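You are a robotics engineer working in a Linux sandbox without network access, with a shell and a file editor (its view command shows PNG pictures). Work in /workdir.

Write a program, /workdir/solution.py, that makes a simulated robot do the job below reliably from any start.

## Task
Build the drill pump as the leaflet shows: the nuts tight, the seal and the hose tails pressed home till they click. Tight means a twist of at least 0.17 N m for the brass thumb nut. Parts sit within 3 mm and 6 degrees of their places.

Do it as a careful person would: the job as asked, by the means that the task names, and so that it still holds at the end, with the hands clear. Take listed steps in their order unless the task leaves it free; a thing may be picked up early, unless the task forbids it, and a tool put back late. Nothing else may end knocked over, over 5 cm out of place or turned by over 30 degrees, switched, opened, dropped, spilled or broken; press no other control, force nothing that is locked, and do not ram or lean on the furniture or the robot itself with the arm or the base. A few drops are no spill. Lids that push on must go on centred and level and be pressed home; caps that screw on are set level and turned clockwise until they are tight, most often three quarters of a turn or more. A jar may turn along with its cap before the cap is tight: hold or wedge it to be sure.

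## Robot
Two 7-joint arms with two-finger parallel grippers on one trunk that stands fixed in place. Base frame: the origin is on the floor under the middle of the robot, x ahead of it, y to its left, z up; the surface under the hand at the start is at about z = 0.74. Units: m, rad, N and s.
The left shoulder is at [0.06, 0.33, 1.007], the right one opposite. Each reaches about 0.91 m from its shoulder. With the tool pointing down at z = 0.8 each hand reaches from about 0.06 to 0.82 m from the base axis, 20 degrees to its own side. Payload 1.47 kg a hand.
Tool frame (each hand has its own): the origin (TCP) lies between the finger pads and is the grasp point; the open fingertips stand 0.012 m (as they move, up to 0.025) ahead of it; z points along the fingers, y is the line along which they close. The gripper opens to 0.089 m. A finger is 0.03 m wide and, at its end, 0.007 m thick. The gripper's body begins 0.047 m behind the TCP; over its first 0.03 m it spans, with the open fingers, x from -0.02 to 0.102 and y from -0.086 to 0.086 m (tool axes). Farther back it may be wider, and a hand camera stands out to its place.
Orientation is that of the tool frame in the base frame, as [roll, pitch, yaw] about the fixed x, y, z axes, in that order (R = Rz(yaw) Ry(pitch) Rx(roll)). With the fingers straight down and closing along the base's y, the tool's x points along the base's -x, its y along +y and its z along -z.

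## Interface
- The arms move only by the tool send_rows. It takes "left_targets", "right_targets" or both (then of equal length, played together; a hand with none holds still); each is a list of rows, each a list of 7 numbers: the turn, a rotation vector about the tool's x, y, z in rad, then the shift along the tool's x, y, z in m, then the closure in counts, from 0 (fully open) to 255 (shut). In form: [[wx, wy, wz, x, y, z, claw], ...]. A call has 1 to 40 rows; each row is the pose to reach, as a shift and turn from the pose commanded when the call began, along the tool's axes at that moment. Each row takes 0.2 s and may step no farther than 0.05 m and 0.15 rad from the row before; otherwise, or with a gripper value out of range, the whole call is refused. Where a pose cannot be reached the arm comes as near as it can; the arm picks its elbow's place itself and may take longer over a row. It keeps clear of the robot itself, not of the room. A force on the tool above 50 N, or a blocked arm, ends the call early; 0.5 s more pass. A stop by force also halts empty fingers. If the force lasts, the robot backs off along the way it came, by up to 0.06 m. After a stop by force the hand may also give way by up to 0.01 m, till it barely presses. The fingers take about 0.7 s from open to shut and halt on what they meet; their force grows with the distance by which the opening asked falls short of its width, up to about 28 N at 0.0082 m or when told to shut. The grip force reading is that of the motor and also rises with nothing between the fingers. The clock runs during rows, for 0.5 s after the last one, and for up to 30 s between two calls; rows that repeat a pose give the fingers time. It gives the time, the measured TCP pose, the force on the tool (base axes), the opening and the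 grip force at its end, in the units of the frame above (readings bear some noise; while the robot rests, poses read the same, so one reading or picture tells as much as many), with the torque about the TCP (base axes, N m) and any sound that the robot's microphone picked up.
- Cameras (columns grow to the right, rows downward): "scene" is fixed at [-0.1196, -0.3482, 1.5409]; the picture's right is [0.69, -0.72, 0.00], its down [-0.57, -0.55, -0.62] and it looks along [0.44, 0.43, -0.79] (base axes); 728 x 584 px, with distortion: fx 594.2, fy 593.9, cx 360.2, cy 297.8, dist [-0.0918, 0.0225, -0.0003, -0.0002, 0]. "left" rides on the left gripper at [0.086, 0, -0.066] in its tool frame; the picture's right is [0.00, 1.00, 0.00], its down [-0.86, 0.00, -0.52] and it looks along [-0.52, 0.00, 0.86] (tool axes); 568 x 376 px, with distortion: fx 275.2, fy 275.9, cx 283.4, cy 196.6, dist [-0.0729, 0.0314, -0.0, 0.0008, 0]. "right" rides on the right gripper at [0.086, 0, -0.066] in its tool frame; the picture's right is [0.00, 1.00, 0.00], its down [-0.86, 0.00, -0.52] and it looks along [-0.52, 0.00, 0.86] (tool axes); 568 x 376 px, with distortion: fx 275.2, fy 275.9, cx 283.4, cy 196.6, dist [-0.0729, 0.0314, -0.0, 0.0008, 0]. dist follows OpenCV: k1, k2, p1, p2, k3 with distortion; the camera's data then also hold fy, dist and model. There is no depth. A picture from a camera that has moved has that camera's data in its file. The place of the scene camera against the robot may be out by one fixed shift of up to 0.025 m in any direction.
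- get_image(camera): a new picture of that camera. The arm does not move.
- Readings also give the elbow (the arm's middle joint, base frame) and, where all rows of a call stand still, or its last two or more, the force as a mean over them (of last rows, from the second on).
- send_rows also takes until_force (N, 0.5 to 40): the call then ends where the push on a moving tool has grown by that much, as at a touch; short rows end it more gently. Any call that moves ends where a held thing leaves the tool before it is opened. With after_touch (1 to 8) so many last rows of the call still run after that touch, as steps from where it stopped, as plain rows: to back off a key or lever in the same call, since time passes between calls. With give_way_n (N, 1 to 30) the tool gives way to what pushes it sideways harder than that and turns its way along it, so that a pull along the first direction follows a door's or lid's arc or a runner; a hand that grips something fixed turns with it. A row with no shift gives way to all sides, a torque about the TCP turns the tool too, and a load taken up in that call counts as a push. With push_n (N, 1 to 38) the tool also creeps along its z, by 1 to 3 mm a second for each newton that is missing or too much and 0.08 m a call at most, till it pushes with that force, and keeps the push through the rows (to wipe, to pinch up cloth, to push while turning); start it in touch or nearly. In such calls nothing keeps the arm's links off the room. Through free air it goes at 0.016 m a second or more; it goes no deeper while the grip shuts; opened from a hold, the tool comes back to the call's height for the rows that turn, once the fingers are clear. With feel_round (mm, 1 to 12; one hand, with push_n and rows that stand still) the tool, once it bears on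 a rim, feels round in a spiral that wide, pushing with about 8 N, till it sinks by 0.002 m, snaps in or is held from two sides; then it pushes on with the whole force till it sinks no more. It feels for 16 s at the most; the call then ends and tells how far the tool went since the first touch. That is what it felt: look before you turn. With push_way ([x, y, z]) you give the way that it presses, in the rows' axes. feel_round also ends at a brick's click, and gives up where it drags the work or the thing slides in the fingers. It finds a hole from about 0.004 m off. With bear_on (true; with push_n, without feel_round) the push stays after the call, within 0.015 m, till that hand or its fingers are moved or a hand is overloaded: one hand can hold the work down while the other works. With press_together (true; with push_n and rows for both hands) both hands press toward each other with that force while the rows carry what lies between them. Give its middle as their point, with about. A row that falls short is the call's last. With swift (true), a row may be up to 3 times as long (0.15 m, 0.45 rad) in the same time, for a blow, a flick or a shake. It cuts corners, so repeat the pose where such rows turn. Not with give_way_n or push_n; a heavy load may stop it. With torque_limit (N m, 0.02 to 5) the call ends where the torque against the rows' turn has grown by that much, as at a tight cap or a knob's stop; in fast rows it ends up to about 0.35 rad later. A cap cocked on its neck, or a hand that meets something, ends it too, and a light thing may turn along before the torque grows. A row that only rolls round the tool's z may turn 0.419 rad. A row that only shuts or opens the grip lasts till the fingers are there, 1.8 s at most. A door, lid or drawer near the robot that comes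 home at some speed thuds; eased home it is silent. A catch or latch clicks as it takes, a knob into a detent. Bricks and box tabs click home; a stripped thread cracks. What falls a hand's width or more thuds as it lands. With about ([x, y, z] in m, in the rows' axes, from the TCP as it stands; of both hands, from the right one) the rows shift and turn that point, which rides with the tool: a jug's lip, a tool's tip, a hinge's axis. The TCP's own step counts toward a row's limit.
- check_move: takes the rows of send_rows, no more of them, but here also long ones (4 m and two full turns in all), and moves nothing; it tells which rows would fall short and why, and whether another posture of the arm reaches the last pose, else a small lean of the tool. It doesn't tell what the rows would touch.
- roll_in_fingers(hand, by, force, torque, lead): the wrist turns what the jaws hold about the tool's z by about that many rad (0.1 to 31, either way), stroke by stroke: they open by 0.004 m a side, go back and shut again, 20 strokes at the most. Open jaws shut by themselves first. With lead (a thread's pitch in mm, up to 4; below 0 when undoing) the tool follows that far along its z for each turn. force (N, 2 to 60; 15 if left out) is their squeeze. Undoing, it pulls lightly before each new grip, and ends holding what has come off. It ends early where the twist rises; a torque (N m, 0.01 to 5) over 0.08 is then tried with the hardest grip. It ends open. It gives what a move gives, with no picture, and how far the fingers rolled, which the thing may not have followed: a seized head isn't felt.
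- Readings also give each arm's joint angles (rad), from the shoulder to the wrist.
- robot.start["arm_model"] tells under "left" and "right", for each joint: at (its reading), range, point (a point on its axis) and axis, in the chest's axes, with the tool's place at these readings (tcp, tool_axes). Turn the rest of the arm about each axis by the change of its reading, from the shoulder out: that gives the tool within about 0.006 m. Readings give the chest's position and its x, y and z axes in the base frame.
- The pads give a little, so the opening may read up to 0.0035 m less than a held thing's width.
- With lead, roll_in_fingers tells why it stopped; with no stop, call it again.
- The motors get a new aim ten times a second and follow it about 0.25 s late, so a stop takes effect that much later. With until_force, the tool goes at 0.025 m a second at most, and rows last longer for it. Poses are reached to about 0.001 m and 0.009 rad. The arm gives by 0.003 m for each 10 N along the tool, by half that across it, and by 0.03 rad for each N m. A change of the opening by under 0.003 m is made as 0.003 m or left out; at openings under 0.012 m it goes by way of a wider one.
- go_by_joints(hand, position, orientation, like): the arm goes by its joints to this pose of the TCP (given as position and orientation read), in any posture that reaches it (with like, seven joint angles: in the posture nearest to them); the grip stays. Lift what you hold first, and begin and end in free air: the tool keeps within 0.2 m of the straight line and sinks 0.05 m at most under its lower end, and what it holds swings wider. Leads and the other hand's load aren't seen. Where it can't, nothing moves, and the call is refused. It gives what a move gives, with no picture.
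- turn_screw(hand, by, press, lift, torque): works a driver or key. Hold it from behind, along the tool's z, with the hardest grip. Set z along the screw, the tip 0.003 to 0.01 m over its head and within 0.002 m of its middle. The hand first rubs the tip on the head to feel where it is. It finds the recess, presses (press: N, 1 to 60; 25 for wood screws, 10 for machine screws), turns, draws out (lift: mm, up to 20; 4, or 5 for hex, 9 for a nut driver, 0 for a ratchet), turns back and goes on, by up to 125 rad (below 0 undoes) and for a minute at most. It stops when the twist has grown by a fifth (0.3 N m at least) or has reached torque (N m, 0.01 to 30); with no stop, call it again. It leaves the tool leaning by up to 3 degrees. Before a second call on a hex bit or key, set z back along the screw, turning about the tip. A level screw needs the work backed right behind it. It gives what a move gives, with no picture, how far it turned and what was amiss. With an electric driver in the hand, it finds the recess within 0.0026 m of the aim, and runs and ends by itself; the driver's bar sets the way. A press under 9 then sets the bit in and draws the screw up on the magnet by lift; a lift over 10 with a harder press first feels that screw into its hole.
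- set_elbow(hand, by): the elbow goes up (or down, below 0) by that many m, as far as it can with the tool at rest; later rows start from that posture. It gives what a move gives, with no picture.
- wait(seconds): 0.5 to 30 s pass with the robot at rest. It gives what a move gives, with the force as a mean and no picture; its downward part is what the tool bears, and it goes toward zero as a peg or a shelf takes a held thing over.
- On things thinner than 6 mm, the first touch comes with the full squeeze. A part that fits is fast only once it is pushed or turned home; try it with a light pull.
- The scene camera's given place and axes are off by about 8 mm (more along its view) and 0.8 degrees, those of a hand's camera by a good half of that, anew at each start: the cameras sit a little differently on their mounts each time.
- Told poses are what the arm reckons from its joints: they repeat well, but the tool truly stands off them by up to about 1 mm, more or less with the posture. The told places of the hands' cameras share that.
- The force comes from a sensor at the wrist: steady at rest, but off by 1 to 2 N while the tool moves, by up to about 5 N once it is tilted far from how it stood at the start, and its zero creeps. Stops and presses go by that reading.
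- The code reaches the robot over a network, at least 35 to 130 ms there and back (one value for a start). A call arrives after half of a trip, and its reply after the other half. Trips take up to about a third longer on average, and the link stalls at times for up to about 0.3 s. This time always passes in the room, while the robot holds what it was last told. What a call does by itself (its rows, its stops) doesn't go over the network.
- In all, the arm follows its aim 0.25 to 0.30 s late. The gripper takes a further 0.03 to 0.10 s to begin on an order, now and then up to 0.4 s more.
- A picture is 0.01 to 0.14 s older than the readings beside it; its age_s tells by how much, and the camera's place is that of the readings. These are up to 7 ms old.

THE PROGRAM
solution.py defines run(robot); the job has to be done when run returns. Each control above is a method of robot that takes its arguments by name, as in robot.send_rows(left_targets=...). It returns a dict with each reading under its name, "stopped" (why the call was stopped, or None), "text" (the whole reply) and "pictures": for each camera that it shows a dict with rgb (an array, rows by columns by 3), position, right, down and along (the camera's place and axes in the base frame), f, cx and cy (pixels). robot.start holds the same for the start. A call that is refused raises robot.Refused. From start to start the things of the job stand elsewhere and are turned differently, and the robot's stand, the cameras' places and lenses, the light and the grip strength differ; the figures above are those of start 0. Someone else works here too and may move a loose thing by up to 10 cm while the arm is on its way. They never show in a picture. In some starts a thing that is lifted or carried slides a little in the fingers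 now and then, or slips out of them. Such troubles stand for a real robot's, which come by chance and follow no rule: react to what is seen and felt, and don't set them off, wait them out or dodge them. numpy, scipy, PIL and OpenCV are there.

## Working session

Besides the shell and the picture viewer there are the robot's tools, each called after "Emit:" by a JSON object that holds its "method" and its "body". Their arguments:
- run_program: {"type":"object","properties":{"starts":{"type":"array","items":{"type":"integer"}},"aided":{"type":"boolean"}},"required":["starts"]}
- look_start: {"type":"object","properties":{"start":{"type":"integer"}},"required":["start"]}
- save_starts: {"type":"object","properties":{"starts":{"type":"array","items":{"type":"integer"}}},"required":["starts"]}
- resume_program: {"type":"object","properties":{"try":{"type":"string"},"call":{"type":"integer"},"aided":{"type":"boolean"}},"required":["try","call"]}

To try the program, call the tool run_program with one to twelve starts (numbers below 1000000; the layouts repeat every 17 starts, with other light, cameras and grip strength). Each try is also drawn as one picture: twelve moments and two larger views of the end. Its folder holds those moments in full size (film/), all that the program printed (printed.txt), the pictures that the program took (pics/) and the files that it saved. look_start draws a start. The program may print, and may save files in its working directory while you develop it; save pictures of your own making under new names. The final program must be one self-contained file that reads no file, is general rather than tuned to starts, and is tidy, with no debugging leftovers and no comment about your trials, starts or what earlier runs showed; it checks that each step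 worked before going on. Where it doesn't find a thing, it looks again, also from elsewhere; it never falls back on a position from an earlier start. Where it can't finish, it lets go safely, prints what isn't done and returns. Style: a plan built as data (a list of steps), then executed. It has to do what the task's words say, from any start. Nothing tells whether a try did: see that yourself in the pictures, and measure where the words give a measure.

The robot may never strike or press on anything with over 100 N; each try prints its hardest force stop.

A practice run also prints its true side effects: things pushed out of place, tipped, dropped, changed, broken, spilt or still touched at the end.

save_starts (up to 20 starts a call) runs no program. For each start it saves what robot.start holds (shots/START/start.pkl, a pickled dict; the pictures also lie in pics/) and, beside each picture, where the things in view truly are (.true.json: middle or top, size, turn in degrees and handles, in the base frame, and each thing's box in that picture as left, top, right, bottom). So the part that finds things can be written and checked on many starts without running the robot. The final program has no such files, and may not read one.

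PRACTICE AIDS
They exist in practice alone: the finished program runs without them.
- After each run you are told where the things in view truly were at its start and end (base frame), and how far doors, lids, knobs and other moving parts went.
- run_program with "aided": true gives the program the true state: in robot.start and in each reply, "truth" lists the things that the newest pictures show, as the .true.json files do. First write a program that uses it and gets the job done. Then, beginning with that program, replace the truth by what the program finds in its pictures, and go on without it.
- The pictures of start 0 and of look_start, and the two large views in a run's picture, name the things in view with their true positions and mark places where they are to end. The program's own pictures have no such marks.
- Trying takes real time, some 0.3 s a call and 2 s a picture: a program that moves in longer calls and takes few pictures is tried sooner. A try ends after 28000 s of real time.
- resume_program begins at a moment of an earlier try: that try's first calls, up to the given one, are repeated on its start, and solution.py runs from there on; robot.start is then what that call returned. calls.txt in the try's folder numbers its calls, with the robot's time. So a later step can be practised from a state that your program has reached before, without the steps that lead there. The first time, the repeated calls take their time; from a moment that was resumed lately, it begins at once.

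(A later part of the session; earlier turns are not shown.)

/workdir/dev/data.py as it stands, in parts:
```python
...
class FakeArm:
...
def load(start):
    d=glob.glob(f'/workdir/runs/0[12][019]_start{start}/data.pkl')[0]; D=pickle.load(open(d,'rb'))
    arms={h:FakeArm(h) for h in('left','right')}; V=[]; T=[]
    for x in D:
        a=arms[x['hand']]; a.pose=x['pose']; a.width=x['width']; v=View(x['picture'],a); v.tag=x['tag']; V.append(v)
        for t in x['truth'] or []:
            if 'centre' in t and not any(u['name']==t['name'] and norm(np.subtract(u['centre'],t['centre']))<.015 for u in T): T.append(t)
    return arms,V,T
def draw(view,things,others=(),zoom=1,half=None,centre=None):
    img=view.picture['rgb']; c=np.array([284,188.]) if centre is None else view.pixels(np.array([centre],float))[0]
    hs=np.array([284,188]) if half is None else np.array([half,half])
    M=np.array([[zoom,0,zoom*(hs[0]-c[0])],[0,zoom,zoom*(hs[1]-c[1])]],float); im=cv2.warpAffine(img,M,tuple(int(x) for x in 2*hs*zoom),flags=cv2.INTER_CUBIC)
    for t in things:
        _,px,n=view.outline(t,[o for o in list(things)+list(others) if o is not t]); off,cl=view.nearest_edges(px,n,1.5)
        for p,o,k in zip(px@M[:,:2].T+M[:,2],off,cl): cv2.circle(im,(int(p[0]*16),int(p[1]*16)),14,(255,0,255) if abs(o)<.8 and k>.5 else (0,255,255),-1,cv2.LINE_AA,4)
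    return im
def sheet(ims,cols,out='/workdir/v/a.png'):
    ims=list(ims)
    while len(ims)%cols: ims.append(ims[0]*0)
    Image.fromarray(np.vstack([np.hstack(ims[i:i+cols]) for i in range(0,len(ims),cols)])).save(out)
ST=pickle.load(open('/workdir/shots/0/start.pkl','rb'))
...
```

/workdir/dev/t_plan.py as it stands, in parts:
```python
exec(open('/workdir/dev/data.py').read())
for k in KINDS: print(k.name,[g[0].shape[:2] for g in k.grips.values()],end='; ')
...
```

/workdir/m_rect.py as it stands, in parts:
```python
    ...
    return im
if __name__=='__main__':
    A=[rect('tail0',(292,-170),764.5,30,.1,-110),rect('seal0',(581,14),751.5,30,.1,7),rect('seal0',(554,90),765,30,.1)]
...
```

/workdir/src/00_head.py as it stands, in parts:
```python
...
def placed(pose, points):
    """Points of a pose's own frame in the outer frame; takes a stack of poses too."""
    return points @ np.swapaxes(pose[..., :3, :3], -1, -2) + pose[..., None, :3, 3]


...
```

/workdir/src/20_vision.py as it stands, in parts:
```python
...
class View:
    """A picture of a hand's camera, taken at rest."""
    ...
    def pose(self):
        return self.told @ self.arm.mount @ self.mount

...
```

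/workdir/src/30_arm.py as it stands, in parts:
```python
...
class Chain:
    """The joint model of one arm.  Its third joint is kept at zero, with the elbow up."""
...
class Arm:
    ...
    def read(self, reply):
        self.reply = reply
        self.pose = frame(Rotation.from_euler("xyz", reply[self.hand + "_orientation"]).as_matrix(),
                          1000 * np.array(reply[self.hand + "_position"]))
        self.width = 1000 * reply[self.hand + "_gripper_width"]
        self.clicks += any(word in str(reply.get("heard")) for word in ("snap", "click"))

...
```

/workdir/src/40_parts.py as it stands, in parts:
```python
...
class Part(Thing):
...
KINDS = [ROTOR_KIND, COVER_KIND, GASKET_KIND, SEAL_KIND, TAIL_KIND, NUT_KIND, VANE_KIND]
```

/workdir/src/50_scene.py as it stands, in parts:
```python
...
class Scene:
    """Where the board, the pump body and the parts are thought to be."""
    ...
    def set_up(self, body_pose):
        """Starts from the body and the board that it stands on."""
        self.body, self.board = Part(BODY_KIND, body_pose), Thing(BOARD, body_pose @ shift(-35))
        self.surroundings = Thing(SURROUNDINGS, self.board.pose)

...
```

```bash
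cd /workdir && cut -c1-230 runs/024_start13/log.txt | head -110
```

```text
== find the pump body and the parts (t0, real 0, v0)
   t1 r {} at [460.2, -50.5, 1035.4] w88.8 F[0.1, 0.0, 0.1] j3 0.101 ["right joints allow a turn about the tool's z of: [5.585, -0.524]"]
   t6 l {} at [402.3, 228.2, 1071.8] w88.8 F[0.0, 0.1, 0.1] j3 -0.506 ["left joints allow a turn about the tool's z of: [1.396, -6.109]"]
   t6 l {} at [402.3, 228.2, 1071.8] w88.8 F[0.1, 0.2, 0.0] j3 -0.506 ["left joints allow a turn about the tool's z of: [1.396, -6.109]"]
   t7 l {} at [402.3, 228.2, 1071.8] w88.8 F[0.2, 0.1, 0.1] j3 -0.506 ["left joints allow a turn about the tool's z of: [1.396, -6.109]"]
   t14 l {} at [421.3, 0.1, 1081.0] w88.8 F[0.2, -0.3, 0.1] j3 0.059 ["left joints allow a turn about the tool's z of: [4.189, -1.92]"]
   t14 l {} at [421.3, 0.1, 1081.0] w88.8 F[0.0, -0.1, 0.1] j3 0.059 ["left joints allow a turn about the tool's z of: [4.189, -1.92]"]
   t16 l {} at [421.3, 0.1, 1081.0] w88.8 F[0.1, -0.1, 0.1] j3 0.059 ["left joints allow a turn about the tool's z of: [4.189, -1.92]"]
   t18 l {} at [582.5, 67.0, 925.1] w88.8 F[0.2, 0.0, 0.1] j3 0.012 ["left joints allow a turn about the tool's z of: [4.014, -2.793]"]
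   t21 l {} at [488.9, 232.0, 959.0] w88.8 F[0.1, 0.1, 0.1] j3 -0.058 ["left joints allow a turn about the tool's z of: [4.887, -1.047]"]
   t27 l {} at [489.4, 246.3, 950.3] w88.8 F[0.1, -0.6, -0.3] j3 -0.117 ["left joints allow a turn about the tool's z of: [1.047, -4.887]"]
   t30 l {} at [524.2, 8.2, 925.1] w88.8 F[-0.1, 0.1, 0.0] j3 0.037 ["left joints allow a turn about the tool's z of: [2.269, -4.189]"]
   t34 l {} at [438.9, 113.6, 947.5] w88.8 F[0.0, -0.2, -0.2] j3 0.03 ["left joints allow a turn about the tool's z of: [0.524, -5.411]"]
   t39 r {} at [120.1, -760.0, 1019.8] w88.8 F[0.0, 0.1, 0.2] j3 -0.021 ["right joints allow a turn about the tool's z of: [2.967, -3.142]"]
   t39 r {} at [120.1, -760.0, 1019.8] w88.8 F[-0.1, 0.1, 0.2] j3 -0.021 ["right joints allow a turn about the tool's z of: [2.967, -3.142]"]
   t40 r {} at [120.1, -760.0, 1019.8] w88.8 F[0.0, 0.0, 0.2] j3 -0.021 ["right joints allow a turn about the tool's z of: [2.967, -3.142]"]
   t44 r {} at [582.3, 66.8, 925.4] w88.8 F[0.2, 0.2, 0.0] j3 0.003 ["right joints allow a turn about the tool's z of: [2.618, -4.014]"]
   t48 r {} at [488.7, -98.2, 959.1] w88.8 F[-0.1, 0.3, 0.0] j3 -0.031 ["right joints allow a turn about the tool's z of: [0.873, -5.236]"]
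   t54 r {} at [488.9, -112.2, 950.5] w88.8 F[1.7, -1.3, 0.3] j3 -0.047 ["right joints allow a turn about the tool's z of: [4.712, -1.222]"]
   t57 r {} at [524.2, 125.7, 924.8] w88.8 F[0.1, 0.0, 0.1] j3 -0.037 ["right joints allow a turn about the tool's z of: [4.189, -2.443]"]
   stock [525.4, 69.3, 752.1] tilt0.0 yaw0.1 [('vane', 0.49), ('vane', 0.5)] missing []
== set the rotor into the body (t59, real 66, v11)
  pick rotor right cost2.4 final=True part [544.1, 236.5, 752.0] tilt0.0 yaw46.3 tooltilt 15>15
   t91 r {} at [439.1, 20.4, 947.3] w17.6 F[-0.1, 0.3, 0.1] j3 0.063 ["right joints allow a turn about the tool's z of: [5.236, -0.873]"]
   t96 r {} at [542.5, 233.4, 876.4] w17.6 F[0.4, -0.7, 0.4] j3 -0.169 ["right joints allow a turn about the tool's z of: [3.665, -2.967]"]
   v11 confirm rotor True m0.69 moved[0.4, -0.2, -0.2][-0.0, -0.0, -0.2] err[0.5, -0.7, 0.3]
   t97 r {} at [542.5, 233.4, 876.6] w17.6 F[0.5, -0.6, 0.5] j3 -0.169 ["right joints allow a turn about the tool's z of: [3.665, -2.967]"]
   t100 r {'until_force': 5} at [542.6, 233.1, 821.6] w17.6 F[0.2, -0.7, 0.8] j3 -0.15 ["right joints allow a turn about the tool's z of: [3.665, -3.142]"]
   t101 r {} at [542.6, 233.0, 821.2] w10.0 F[-0.1, -0.9, 0.6] j3 -0.15 ["right joints allow a turn about the tool's z of: [3.665, -3.142]"]
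   t102 r {} at [543.1, 232.9, 850.9] w10.0 F[0.7, -0.5, -3.8] j3 -0.148 ["right joints allow a turn about the tool's z of: [3.665, -2.967]"]
   t106 r {} at [526.4, 65.2, 875.7] w10.0 F[0.7, -0.2, -4.0] j3 0.024 ["right joints allow a turn about the tool's z of: [4.712, -2.443]"]
   v12 grip m0.53 slid[0.7, 0.0, -1.3][0.1, -1.1, -0.1] err[0.4, -0.6, 1.4] track[0.1, -0.3, -0.6]
   v12 confirm pump body True m0.77 moved[0.4, 0.1, 0.4][0.0, 0.0, 0.1] err[0.7, -0.7, 0.5]
   t107 r {} at [527.0, 64.3, 876.4] w10.0 F[0.8, -0.3, -4.0] j3 0.031 ["right joints allow a turn about the tool's z of: [4.712, -2.443]"]
   t112 r {'until_force': 4} at [527.0, 64.4, 832.4] w10.0 F[0.4, -0.6, -4.2] j3 0.014 ["right joints allow a turn about the tool's z of: [4.887, -2.443]", 'stopped in row 20 (right hand): the force on the tool changed by as much 
   t129 r {'feel_round': 3} at [525.9, 64.4, 828.3] w10.0 F[4.6, 0.6, 3.9] j3 0.042 ["right joints allow a turn about the tool's z of: [4.887, -2.443]", 'the right tool went since the first touch: [-0.0009, -0.001, -0.0001]']
   t131 r {} at [526.0, 64.4, 828.4] w18.4 F[0.9, -0.3, 0.0] j3 0.044 ["right joints allow a turn about the tool's z of: [4.887, -2.443]"]
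   t132 r {} at [522.2, 64.1, 877.9] w18.4 F[1.0, -0.5, 0.2] j3 0.045 ["right joints allow a turn about the tool's z of: [4.712, -2.443]"]
   v13 confirm pump body True m0.79 moved[1.2, -0.9, 0.1][-0.0, -0.0, 0.0] err[0.9, -0.6, 0.5]
== slide vane 1 into its slot (t132, real 117, v14)
  pick vane right cost7.0 final=True part [389.9, 184.3, 751.9] tilt0.0 yaw1.7 tooltilt 0>0
   t134 r {} at [522.1, 64.2, 877.6] w12.4 F[0.9, -0.6, 0.2] j3 0.045 ["right joints allow a turn about the tool's z of: [4.712, -2.443]"]
   t138 r {} at [385.9, 180.6, 840.8] w12.4 F[-0.1, 0.3, 0.3] j3 -0.283 ["right joints allow a turn about the tool's z of: [2.618, -4.538]"]
   v14 confirm vane True m0.60 moved[-0.2, 1.2, 0.0][-0.0, 0.0, 1.6] err[-0.3, 0.5, -0.0]
   t140 r {} at [385.5, 181.3, 840.7] w12.4 F[-0.1, 0.0, 0.2] j3 -0.278 ["right joints allow a turn about the tool's z of: [2.618, -4.363]"]
   t142 r {'until_force': 5} at [385.4, 181.7, 786.1] w12.4 F[0.1, 0.5, 1.5] j3 -0.251 ["right joints allow a turn about the tool's z of: [2.618, -4.363]"]
   t143 r {} at [384.7, 183.7, 786.1] w4.8 F[-0.2, 3.8, 0.6] j3 -0.25 ["right joints allow a turn about the tool's z of: [2.618, -4.363]"]
   t145 r {} at [386.0, 181.9, 815.9] w4.8 F[-0.1, 0.2, 0.1] j3 -0.258 ["right joints allow a turn about the tool's z of: [2.618, -4.363]"]
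   t149 r {} at [524.3, 82.8, 881.8] w4.8 F[-0.1, 0.4, 0.2] j3 -0.051 ["right joints allow a turn about the tool's z of: [4.363, -2.269]"]
   v15 grip m0.29 slid[0.0, 0.0, 0.0][0.0, -0.0, 0.0] err[-1.6, -0.3, -0.4] track[-4.0, 0.4, -5.9]
   v15 confirm pump body True m0.81 moved[-0.2, 0.2, -0.1][-0.0, 0.0, -0.1] err[0.7, -0.4, 0.5]
   v15 confirm rotor True m0.63 moved[-0.6, 0.6, 0.0][-0.0, -0.0, 2.2] err[0.1, 0.2, 1.0]
   t151 r {} at [523.3, 83.6, 881.7] w4.8 F[-0.1, 0.1, 0.2] j3 -0.044 ["right joints allow a turn about the tool's z of: [4.363, -2.269]"]
   t154 r {'until_force': 4} at [522.8, 83.4, 862.5] w4.8 F[0.1, 0.3, 0.7] j3 -0.038 ["right joints allow a turn about the tool's z of: [4.363, -2.269]", 'stopped in row 10 (right hand): the force on the tool changed by as much as
   t171 r {'feel_round': 3} at [526.2, 87.6, 863.3] w4.8 F[-1.5, -3.4, 8.2] j3 -0.026 ["right joints allow a turn about the tool's z of: [4.363, -2.443]", 'the right tool went since the first touch: [0.0032, 0.0038, 0.0008]']
   t172 r {} at [524.5, 88.4, 882.8] w4.8 F[0.0, 0.6, 0.1] j3 -0.021 ["right joints allow a turn about the tool's z of: [4.363, -2.443]"]
   v16 grip m0.32 slid[0.0, 0.0, 0.0][0.0, -0.0, 0.0] err[-0.4, -0.9, -0.4] track[-1.7, 0.8, -4.9]
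   v16 confirm pump body True m0.80 moved[-0.0, -0.1, 0.1][0.0, 0.0, 0.1] err[0.7, -0.4, 0.5]
   v16 confirm rotor True m0.62 moved[0.4, 0.2, -0.0][-0.0, -0.0, 6.2] err[0.5, -0.6, 1.0]
   t173 r {} at [524.4, 85.2, 882.7] w4.8 F[0.1, 0.1, 0.2] j3 0.002 ["right joints allow a turn about the tool's z of: [4.363, -2.269]"]
   t176 r {'until_force': 4} at [524.2, 85.0, 862.3] w4.8 F[0.1, 0.4, 0.7] j3 0.005 ["right joints allow a turn about the tool's z of: [4.538, -2.269]", 'stopped in row 11 (right hand): the force on the tool changed by as much as 
   t183 r {'feel_round': 3} at [522.6, 87.9, 825.4] w4.8 F[0.4, 0.1, 0.7] j3 0.017 ["right joints allow a turn about the tool's z of: [4.538, -2.443]", 'the right tool went since the first touch: [-0.0017, 0.0026, -0.037]', 'stopp
   t185 r {} at [522.7, 88.1, 887.5] w4.8 F[0.0, 0.4, 0.1] j3 0.026 ["right joints allow a turn about the tool's z of: [4.363, -2.269]"]
   v17 grip m0.22 slid[0.0, 0.0, 0.0][0.0, -0.0, 0.0] err[-0.6, -1.0, 0.4] track[0.1, 0.2, -0.2]
   v17 confirm pump body True m0.80 moved[0.2, 0.1, -0.0][-0.0, -0.0, 0.0] err[0.9, -0.4, 0.5]
   v17 confirm rotor True m0.61 moved[0.0, -0.5, -0.1][0.0, 0.0, 2.7] err[0.7, -0.0, 1.0]
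   t187 r {} at [525.8, 82.9, 887.6] w4.8 F[0.2, 0.4, 0.2] j3 0.03 ["right joints allow a turn about the tool's z of: [4.538, -2.269]"]
   t190 r {'until_force': 4} at [525.6, 82.9, 862.5] w4.8 F[-0.1, 0.3, 0.9] j3 0.033 ["right joints allow a turn about the tool's z of: [4.538, -2.269]", 'stopped in row 13 (right hand): the force on the tool changed by as much as
   t207 r {'feel_round': 3} at [526.2, 83.4, 862.5] w4.8 F[0.2, 0.1, 6.8] j3 0.051 ["right joints allow a turn about the tool's z of: [4.538, -2.269]", 'the right tool went since the first touch: [0.0006, 0.0002, 0.0]']
   t208 r {} at [525.6, 83.0, 884.0] w4.8 F[0.2, 0.2, 0.3] j3 0.058 ["right joints allow a turn about the tool's z of: [4.538, -2.269]"]
   TROUBLE in insert the vane does not go in
   TROUBLE in put_in the vane does not go in
   t212 r {} at [424.1, 98.7, 803.6] w4.8 F[0.0, 0.0, 0.2] j3 0.344 ["right joints allow a turn about the tool's z of: [5.934, -1.396]"]
   v18 grip m0.09 slid[0.0, 0.0, 0.0][0.0, -0.0, 0.0] err[0.9, -1.9, -0.5] track[-1.5, -1.9, -3.5]
   t214 r {} at [424.2, 98.8, 803.7] w4.8 F[0.1, 0.1, 0.3] j3 0.344 ["right joints allow a turn about the tool's z of: [5.934, -1.396]"]
   t216 r {'until_force': 3} at [424.2, 98.7, 786.1] w4.8 F[0.3, 0.2, 0.9] j3 0.304 ["right joints allow a turn about the tool's z of: [5.934, -1.396]", 'stopped in row 9 (right hand): the force on the tool changed by as much as w
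   t217 r {} at [424.2, 98.7, 786.0] w12.8 F[0.0, 0.1, 0.3] j3 0.304 ["right joints allow a turn about the tool's z of: [5.934, -1.396]"]
   t219 r {} at [424.5, 98.7, 840.9] w12.8 F[0.1, 0.5, 0.0] j3 0.34 ["right joints allow a turn about the tool's z of: [5.934, -1.396]"]
   t221 r {} at [424.3, 98.7, 916.3] w12.8 F[0.1, 0.4, 0.2] j3 0.374 ["right joints allow a turn about the tool's z of: [5.934, -0.873]"]
   t222 r {} at [424.3, 98.7, 916.3] w12.8 F[0.1, 0.4, 0.2] j3 0.374 ["right joints allow a turn about the tool's z of: [5.934, -0.873]"]
   t223 r {} at [424.3, 98.7, 916.3] w88.4 F[0.0, 0.4, 0.1] j3 0.374 ["right joints allow a turn about the tool's z of: [5.934, -0.873]"]
   t224 r {} at [424.3, 98.7, 916.3] w88.4 F[0.0, 0.4, 0.1] j3 0.374 ["right joints allow a turn about the tool's z of: [5.934, -0.873]"]
   t229 r {} at [584.4, 68.8, 925.2] w88.4 F[0.1, 0.0, 0.4] j3 -0.007 ["right joints allow a turn about the tool's z of: [2.618, -4.014]"]
   t233 r {} at [490.6, -96.4, 959.2] w88.4 F[-0.3, 0.3, 0.3] j3 -0.016 ["right joints allow a turn about the tool's z of: [0.873, -5.236]"]
   t239 r {} at [490.2, -109.7, 950.6] w88.4 F[1.8, -1.3, 0.3] j3 -0.017 ["right joints allow a turn about the tool's z of: [4.712, -1.222]"]
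   t242 r {} at [525.8, 127.6, 925.3] w88.4 F[0.0, -0.1, 0.2] j3 -0.038 ["right joints allow a turn about the tool's z of: [4.189, -2.443]"]
   t245 r {} at [440.7, 23.0, 947.6] w88.4 F[0.1, 0.2, 0.2] j3 0.072 ["right joints allow a turn about the tool's z of: [5.411, -0.873]"]
   t250 l {} at [120.0, 760.0, 1020.1] w88.8 F[-0.1, -0.6, -0.3] j3 -0.068 ["left joints allow a turn about the tool's z of: [3.142, -2.967]"]
   t250 l {} at [120.0, 760.0, 1020.1] w88.8 F[0.0, -0.6, -0.1] j3 -0.068 ["left joints allow a turn about the tool's z of: [3.142, -2.967]"]
   t251 l {} at [120.0, 760.0, 1020.1] w88.8 F[0.1, -0.5, -0.2] j3 -0.068 ["left joints allow a turn about the tool's z of: [3.142, -2.967]"]
   t256 l {} at [583.8, 68.8, 925.5] w88.8 F[0.2, -0.5, -0.2] j3 0.003 ["left joints allow a turn about the tool's z of: [4.014, -2.793]"]
   t260 l {} at [490.3, 234.4, 959.3] w88.8 F[0.0, -0.4, -0.2] j3 -0.042 ["left joints allow a turn about the tool's z of: [4.887, -1.047]"]
   t266 l {} at [490.6, 248.1, 950.4] w88.8 F[0.1, -1.0, -0.5] j3 -0.079 ["left joints allow a turn about the tool's z of: [1.047, -4.887]"]
   t269 l {} at [525.2, 11.2, 925.1] w88.8 F[0.0, -0.3, -0.4] j3 0.009 ["left joints allow a turn about the tool's z of: [2.269, -4.189]"]
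   v22 confirm vane False m0.16 moved[0.0, 0.0, 0.0][-0.0, 0.0, 0.0] err[0.4, -45.9, -0.0]
   stock [526.7, 68.6, 752.2] tilt0.0 yaw0.1 [('vane', 0.49), ('vane', 0.47)] missing []
  pick vane left cost7.4 final=True part [419.1, 98.2, 752.0] tilt0.0 yaw8.0 tooltilt 0>0
   t278 l {} at [439.8, 115.7, 947.7] w12.4 F[0.2, -0.5, -0.3] j3 0.073 ["left joints allow a turn about the tool's z of: [0.524, -5.411]"]
   t280 l {} at [422.2, 98.5, 845.7] w12.4 F[0.2, -0.5, -0.2] j3 0.124 ["left joints allow a turn about the tool's z of: [0.524, -5.411]"]
   v29 confirm vane True m0.49 moved[-0.8, -0.7, -0.0][0.0, 0.0, -3.8] err[-0.7, -1.5, -0.0]
   t282 l {} at [421.0, 97.9, 845.7] w12.4 F[0.1, -0.3, -0.2] j3 0.127 ["left joints allow a turn about the tool's z of: [0.524, -5.585]"]
   t284 l {'until_force': 5} at [421.6, 97.3, 790.2] w12.4 F[0.2, -0.3, -0.1] j3 0.126 ["left joints allow a turn about the tool's z of: [0.698, -6.283]"]
   t285 l {} at [421.5, 97.4, 790.4] w4.8 F[0.1, -0.2, -0.1] j3 0.126 ["left joints allow a turn about the tool's z of: [0.698, -6.283]"]
   t287 l {} at [421.3, 97.9, 820.8] w4.8 F[0.1, -0.3, -0.5] j3 0.134 ["left joints allow a turn about the tool's z of: [0.524, -5.585]"]
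   t292 l {} at [522.5, 90.9, 891.8] w4.8 F[0.0, -0.2, -0.1] j3 -0.086 ["left joints allow a turn about the tool's z of: [2.269, -4.538]"]
   v30 grip m0.30 slid[0.0, 0.0, 0.0][0.0, 0.0, 0.0] err[-0.2, -1.4, 0.4] track[0.0, -0.0, 0.2]
   v30 confirm pump body True m0.79 moved[-0.1, -0.2, 0.1][-0.0, -0.0, -0.0] err[0.6, -0.6, 0.2]
   v30 confirm rotor True m0.77 moved[-0.0, 0.1, -0.4][-0.0, 0.0, 2.9] err[0.4, -1.1, 0.3]
   t294 l {} at [521.3, 90.5, 891.4] w4.8 F[0.1, -0.3, -0.1] j3 -0.089 ["left joints allow a turn about the tool's z of: [2.269, -4.014]"]
   t300 l {'until_force': 4} at [521.3, 90.3, 828.7] w4.8 F[0.0, -0.4, -0.2] j3 -0.075 ["left joints allow a turn about the tool's z of: [2.793, -4.538]", 'stopped in row 28 (left hand): the force on the tool changed by as much as
```

```bash
cd /workdir && f() { sed -e "s/\"[a-z]* joints allow[^\"]*\",\? \?//" -e "s/stopped in row [0-9]* ([a-z]* hand): the force on the tool changed by.*/FORCE/" $1 | grep -v "{} at.*\[\]$" | cut -c1-170; }; f runs/024_start13/log.txt | sed -n '/lay the gasket/,$p' | head -24; f runs/024_start13/log.txt | sed -n '/vane 2/,/lay the gasket/p' | grep -v "body True"
```

```text
== lay the gasket on (t389, real 351, v41)
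  pick gasket left cost5.6 final=True part [571.0, -135.8, 762.2] tilt0.0 yaw0.1 tooltilt 0>0
   v41 confirm gasket True m0.75 moved[-1.1, -0.3, -0.0][0.0, 0.0, 0.1] err[-0.1, -1.1, 0.7]
   t398 l {'until_force': 5} at [587.8, -103.8, 788.0] w18.8 F[0.2, -0.2, -0.4] j3 0.094 []
   TROUBLE in pick the fingers did not get the gasket
   TROUBLE in put_in the fingers did not get the gasket
   stock [529.3, 73.1, 752.2] tilt0.0 yaw-0.4 [] missing []
  pick gasket right cost5.3 final=True part [573.9, -134.9, 762.2] tilt0.0 yaw4.0 tooltilt 0>0
   v52 confirm gasket True m0.69 moved[-0.4, 0.4, 0.4][-0.0, -0.0, 0.1] err[0.4, -0.9, 1.0]
   t460 r {'until_force': 5} at [589.7, -100.5, 789.0] w18.4 F[0.2, 0.1, 0.3] j3 -0.07 []
   TROUBLE in pick the fingers did not get the gasket
   TROUBLE in put_in the fingers did not get the gasket
   stock [529.4, 73.2, 752.0] tilt0.0 yaw-0.4 [] missing []
  pick gasket left cost5.4 final=True part [572.1, -122.3, 762.3] tilt0.0 yaw-6.1 tooltilt 0>0
   v63 confirm gasket True m0.74 moved[-1.3, -0.4, 0.1][0.0, 0.0, -0.1] err[-0.2, -1.5, 0.9]
   t527 l {'until_force': 5} at [533.9, -118.9, 788.9] w18.8 F[-0.2, -0.1, -0.4] j3 0.021 []
   TROUBLE in pick the fingers did not get the gasket
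   TROUBLE in put_in the fingers did not get the gasket
   t529 l {} at [533.5, -118.8, 817.5] w0.0 F[-0.3, 0.0, -0.6] j3 0.024 ['stopped in row 3 (left hand): the held thing left the tool; the commanded pose is now the measur
   stock [529.2, 73.3, 752.4] tilt0.0 yaw-0.4 [] missing []
  pick gasket right cost5.3 final=True part [573.8, -122.9, 762.5] tilt0.0 yaw-6.7 tooltilt 0>0
   TROUBLE in pick the right arm has no way to its goal
   TROUBLE in put_in the right arm has no way to its goal
   refused the right arm was refused: it found no way there; nothing moved
== slide vane 2 into its slot (t311, real 292, v32)
  pick vane left cost9.0 final=True part [390.1, 229.2, 751.8] tilt0.0 yaw-0.4 tooltilt 0>0
   v32 confirm vane True m0.57 moved[-0.4, 0.3, 0.1][-0.0, 0.0, 3.4] err[-0.3, -0.5, -0.1]
   t320 l {'until_force': 5} at [387.2, 229.6, 788.5] w12.8 F[0.0, -0.6, -0.3] j3 -0.134 []
   v33 grip m0.27 slid[0.0, 0.0, 0.0][0.0, -0.0, 0.0] err[-0.7, -2.2, 0.1] track[0.5, -0.2, -5.3]
   v33 confirm rotor True m0.77 moved[0.1, -0.0, 0.0][0.0, -0.1, -0.2] err[0.2, -1.3, -0.1]
   t334 l {'until_force': 4} at [507.4, 67.6, 817.4] w4.8 F[0.0, -0.2, 0.0] j3 -0.045 ['FORCE
   v34 confirm rotor True m0.78 moved[-0.0, 0.0, -0.0][-0.0, 0.0, -0.3] err[0.4, -1.2, -0.2]
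== slide vane 3 into its slot (t337, real 313, v35)
  pick vane left cost9.0 final=True part [389.4, 273.7, 752.0] tilt0.0 yaw5.8 tooltilt 0>0
   v35 confirm vane True m0.53 moved[0.7, 0.8, 0.0][-0.0, -0.0, -6.1] err[0.1, -0.4, -0.0]
   t345 l {'until_force': 5} at [393.6, 274.8, 793.1] w12.8 F[0.0, -0.4, -0.2] j3 -0.23 []
   v36 grip m0.02 slid[0.0, 0.0, 0.0][0.0, 0.0, 0.0] err[-0.8, -0.9, -0.7] track[-0.9, -0.1, -1.0]
   v36 confirm rotor True m0.83 moved[-0.1, -0.1, -0.1][-0.0, 0.0, 0.5] err[0.5, -1.2, -0.4]
   t360 l {'until_force': 4} at [534.1, 51.4, 819.8] w4.8 F[0.0, -0.2, -0.2] j3 -0.059 []
   v37 confirm rotor True m0.76 moved[0.0, 0.1, -0.0][-0.0, -0.0, 0.0] err[0.2, -1.1, -0.2]
== slide vane 4 into its slot (t363, real 332, v38)
  pick vane left cost10.0 final=True part [390.2, 318.7, 751.7] tilt0.0 yaw-1.6 tooltilt 0>0
   v38 confirm vane True m0.50 moved[-0.1, 0.9, 0.3][-0.0, 0.0, 0.0] err[0.1, -0.5, -0.0]
   t372 l {'until_force': 5} at [393.5, 320.2, 793.0] w12.8 F[0.2, 0.0, 0.0] j3 -0.293 []
   v39 grip m0.22 slid[0.0, 0.0, 0.0][-0.0, -0.0, -0.0] err[-0.9, -1.5, 0.3] track[-0.7, -0.0, -0.1]
   v39 confirm rotor True m0.80 moved[0.0, 0.0, -0.0][0.0, -0.0, -0.3] err[0.1, -1.2, -0.3]
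   t387 l {'until_force': 4} at [549.3, 78.8, 819.8] w4.8 F[0.2, -0.9, -0.4] j3 -0.075 []
   v40 confirm rotor True m0.77 moved[-0.1, 0.4, 0.1][-0.0, 0.0, 0.6] err[0.1, -0.9, -0.4]
== lay the gasket on (t389, real 351, v41)
```

```bash
cd /workdir && cat > dev/rv.py <<'E'
# replay of logged views
exec(open('/workdir/dev/data.py').read())
KN={k.name:k for k in KINDS}
def logged(run):
    return pickle.load(open(glob.glob(f'/workdir/runs/{run}/views.pkl')[0],'rb'))
def restore(x):
    a=FakeArm(x['hand']); a.pose,a.width,a.mount,a.white_balance=x['pose'],x['width'],x['mount'],x['wb']; a.chain=Chain(ST,x['hand'])
    v=View(x['picture'],a); sc=Scene([a])
    if x['body'] is not None:
        sc.set_up(x['body']); sc.board.pose=sc.surroundings.pose=x['board']
    sc.loose=[Part(KN[n],p) for n,p in x['loose']]; sc.fitted=[Part(KN[n],p) for n,p in x['fitted']]
    held=Part(KN[x['held'][0]],a.pose@inv(x['held'][1])) if x['held'] else None
    return v,sc,held
if __name__=='__main__' and sys.argv[0].endswith('rv.py'):
    L=logged(sys.argv[1]); ims=[]; mode=os.environ.get('M','')
    for n in sys.argv[2:]:
        x=L[int(n)]; v,sc,held=restore(x)
        th=[] if 'n' in mode else [t for t in [sc.body,held]+sc.fitted+sc.loose if t]
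        z=float(os.environ.get('Z',0))
        im=draw(v,th,zoom=z,half=int(200/z),centre=placed(x['pose'],np.array([[0,0,float(os.environ.get('D',55))]]))[0]) if z else draw(v,th)
        cv2.putText(im,n,(4,16),0,0.6,(255,255,0),2); ims.append(im)
    sheet(ims,min(len(ims),3 if z else 2))
E
Z=1.6 python dev/rv.py 024_start4 12 14 15 16 17 18
```

```text
(no output)
```

View /workdir/v/a.png

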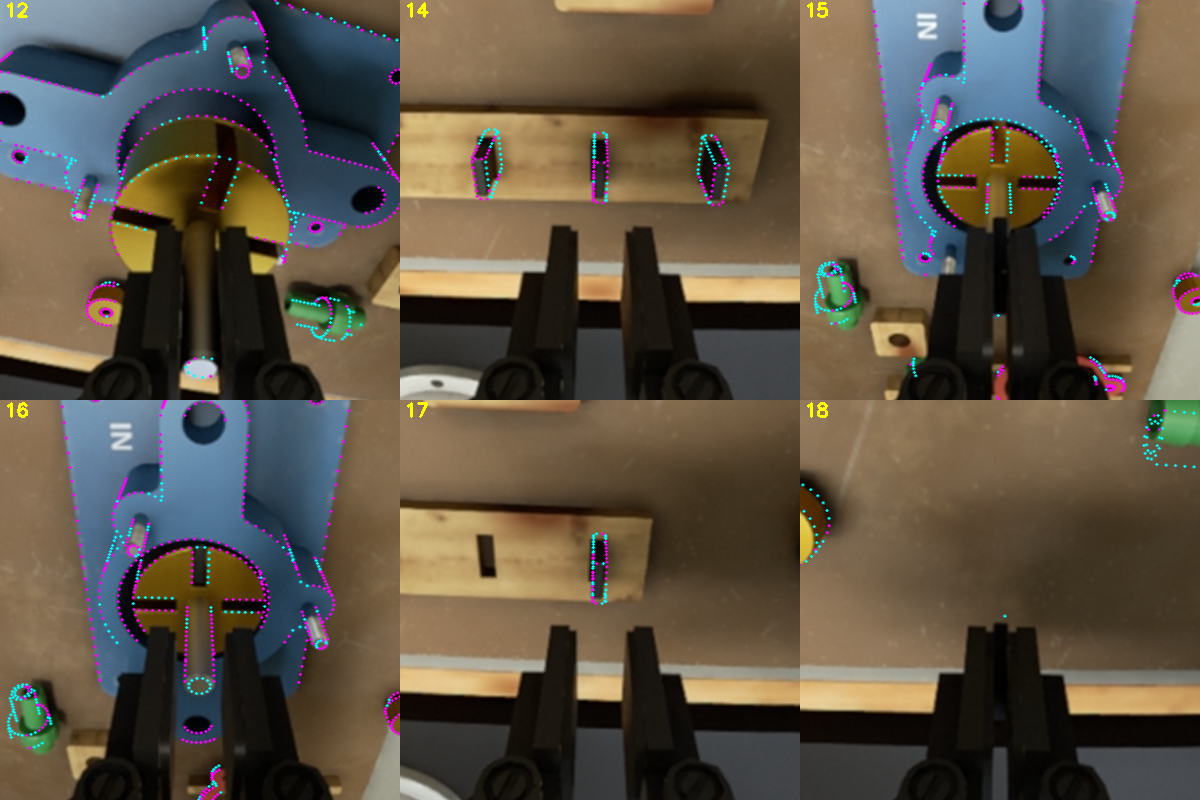

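```bash
cd /workdir && grep -A3 "t398\|t460\|t527" runs/024_start13/log.txt | cut -c1-90; python - <<'E'
exec(open('dev/rv.py').read())
L=logged('024_start13'); seen=set()
for x in L:
    for t in x['truth']:
        if t['name'] not in seen and 'pump' in t['name']: seen.add(t['name']); print({k:v for k,v in t.items() if k!='box'})
E
Z=1.6 python dev/rv.py 024_start13 41 52 63 40 34 33
```

```text
   t398 l {'until_force': 5} at [587.8, -103.8, 788.0] w18.8 F[0.2, -0.2, -0.4] j3 0.094 [
   t399 l {} at [588.0, -104.0, 789.2] w0.0 F[-0.4, -0.1, 1.7] j3 0.094 ["left joints allo
   TROUBLE in pick the fingers did not get the gasket
   TROUBLE in put_in the fingers did not get the gasket
--
   t460 r {'until_force': 5} at [589.7, -100.5, 789.0] w18.4 F[0.2, 0.1, 0.3] j3 -0.07 ["r
   t461 r {} at [589.7, -100.5, 789.0] w0.0 F[0.2, -0.2, 0.4] j3 -0.07 ["right joints allo
   TROUBLE in pick the fingers did not get the gasket
   TROUBLE in put_in the fingers did not get the gasket
--
   t527 l {'until_force': 5} at [533.9, -118.9, 788.9] w18.8 F[-0.2, -0.1, -0.4] j3 0.021 
   t528 l {} at [534.0, -118.9, 789.4] w0.0 F[0.1, 0.0, 0.6] j3 0.021 ["left joints allow 
   TROUBLE in pick the fingers did not get the gasket
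   TROUBLE in put_in the fingers did not get the gasket
{'name': 'pump rotor', 'centre': [0.544, 0.237, 0.791], 'size': [0.056, 0.056, 0.079], 'yaw': 136.0, 'tilt': 0, 'foot_top_z': [0.752, 0.831]}
{'name': 'pump vane', 'centre': [0.39, 0.32, 0.764], 'size': [0.018, 0.005, 0.024], 'yaw': 0.0, 'tilt': 0, 'foot_top_z': [0.752, 0.776]}
{'name': 'pump gasket', 'centre': [0.577, -0.135, 0.763], 'size': [0.101, 0.099, 0.003], 'yaw': -90.0, 'tilt': 0, 'foot_top_z': [0.762, 0.765]}
{'name': 'pump cover', 'centre': [0.658, 0.179, 0.763], 'size': [0.101, 0.099, 0.022], 'yaw': 171.0, 'tilt': 12, 'foot_top_z': [0.739, 0.786]}
{'name': 'pump body', 'centre': [0.526, 0.07, 0.784], 'size': [0.19, 0.118, 0.064], 'yaw': -90.0, 'tilt': 0, 'foot_top_z': [0.752, 0.816]}
{'name': 'pump parts board', 'centre': [0.49, 0.07, 0.753], 'size': [0.58, 0.33, 0.026], 'yaw': -90.0, 'tilt': 0, 'foot_top_z': [0.74, 0.766]}
{'name': 'drill pump leaflet', 'centre': [0.866, 0.044, 0.873], 'size': [0.42, 0.193, 0.265], 'yaw': -96.0, 'tilt': 0, 'foot_top_z': [0.74, 1.005]}
```

View /workdir/v/a.png

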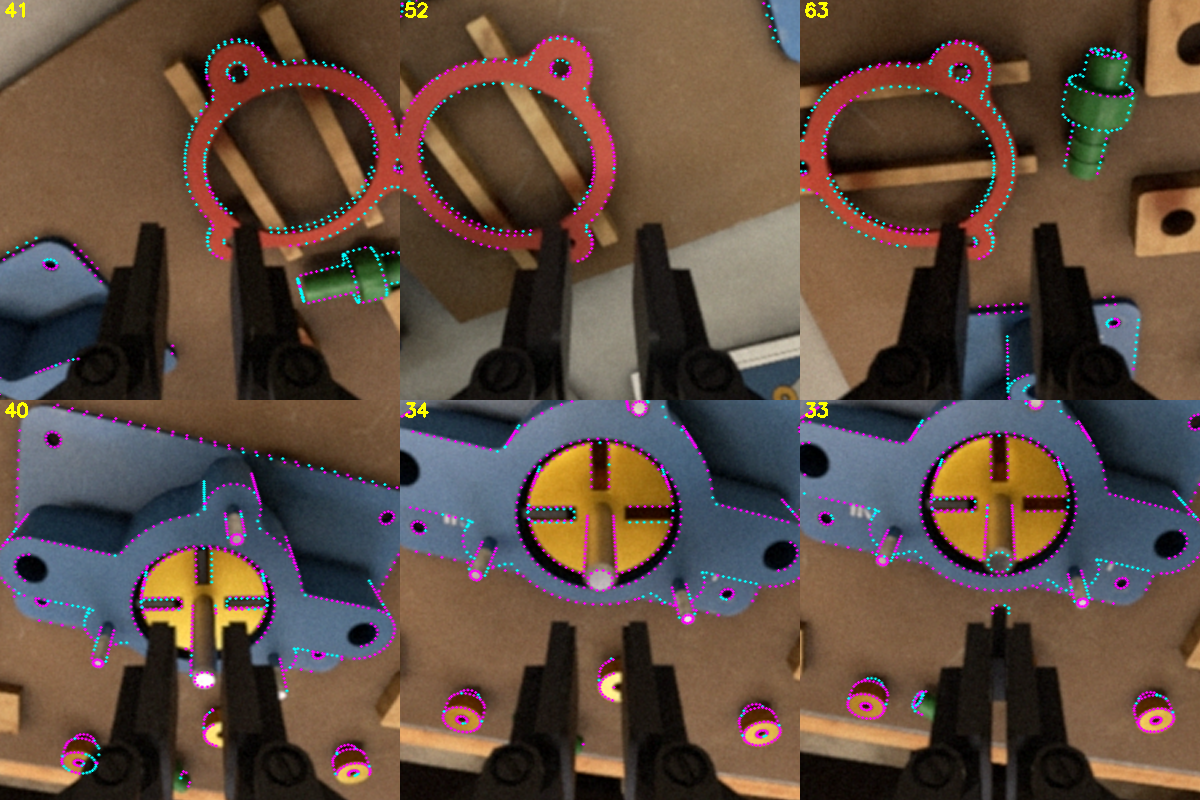

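```bash
cd /workdir && grep -n "gasket" runs/0[01]*/solution.py | grep -v "show('gasket')$" | cut -c1-330 | awk -F: '!s[$3$4]++' | head -12; grep -h "w 0.010[3-9]\|w 0.011" runs/0[01]*/printed.txt | cut -c1-140 | head -8
```

```text
runs/002_start0/solution.py:50:    b.view('right',[0.477,-0.185,0.76],0.17,DOWN,'gasket')
runs/003_start0/solution.py:68:    b.view('right',[0.477,-0.185,0.76],0.14,ori(-180,-25),'gasket0')
runs/003_start0/solution.py:69:    b.view('right',[0.477,-0.185,0.76],0.15,ori(-90,0),'gasket1',-10)
runs/006_start0/solution.py:80:    # gasket: wall at angle 180 (between rails), closing along x
runs/006_start0/solution.py:83:    L.jgo(B+[-39,0,24+95],o); L.snap('g2'); L.show('gasket','body')
runs/006_start0/solution.py:84:    L.go(B+[-39,0,24+68]); L.snap('g3'); L.show('gasket','body')
runs/006_start0/solution.py:85:    L.go(B+[-39,0,24+42],until_force=3); L.snap('g4'); L.show('gasket','body'); L.go(w=16); L.go(d=[0,0,70]); L.snap('g5'); L.show('gasket','body')
runs/006_start0/solution.py:90:    L.go(B+[0,0,34+42],until_force=4); L.wait(); L.snap('c3'); L.show('cover','body','gasket')
runs/019_start18/solution.py:1:"""Builds the drill pump: rotor, vanes, gasket, cover, nuts, seal, hose tails.
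l go [0.45 0.1  0.95] err [-0.2  0.3 -0.2] [ 2.  4. -4.] F [0.1, 0.1, 0.1] T [-0.02, 0.02, 0.0] w 0.0119 None t 21.3 [ 0.53 -0.04  0.    2.1
l go at [ 430.6 -185.1  786. ] err [-0.4 -0.1  0. ] [ 0.  2. -2.] F [-0.3, 0.4, 0.1] T [-0.05, -0.02, 0.01] w 0.0106 27.9 t 106.4 [] {}
l go at [ 430.6 -184.9  875.4] err [-0.4  0.1 -0.6] [ 2.  2. -2.] F [0.0, 0.1, -0.7] T [-0.03, 0.03, 0.01] w 0.0106 27.7 t 107.7 [] {}
l wait at [ 430.6 -185.1  875.4] err [-0.4 -0.1 -0.6] [ 0.  2. -2.] F [-0.1, 0.2, -0.3] T [-0.04, -0.01, 0.0] w 0.0106 28.4 t 108.8 [] {}
l jgo 0.000 at [386.4  20.3 871.2] err [0.4 0.3 0.2] [ 0.  1. -2.] F [-0.4, -0.1, -0.2] T [0.0, -0.05, -0.01] w 0.0106 27.7 t 110.8 [] {}
l go at [386.   20.8 843.7] err [ 0.   0.8 -0.3] [ 2.  2. -2.] F [0.0, 0.2, 0.0] T [-0.02, 0.02, 0.0] w 0.0106 28.2 t 111.8 [] {}
l go{'until_force': 3} at [386.7  19.7 831.7] err [ 0.7 -0.3 13.7] [ 0.  1. -2.] F [0.2, 0.4, -0.1] T [-0.08, -0.05, 0.01] w 0.0106 28.4 t 1
```

```bash
cd /workdir && M=n Z=4 python dev/rv.py 024_start4 14 17 16 && cp v/a.png v/b.png && M=n Z=4 python dev/rv.py 024_start13 14 32 38 && python -c "
from PIL import Image; import numpy as np
Image.fromarray(np.vstack([np.array(Image.open('v/b.png')),np.array(Image.open('v/a.png'))])).save('v/a.png')"
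```

```text
(no output)
```

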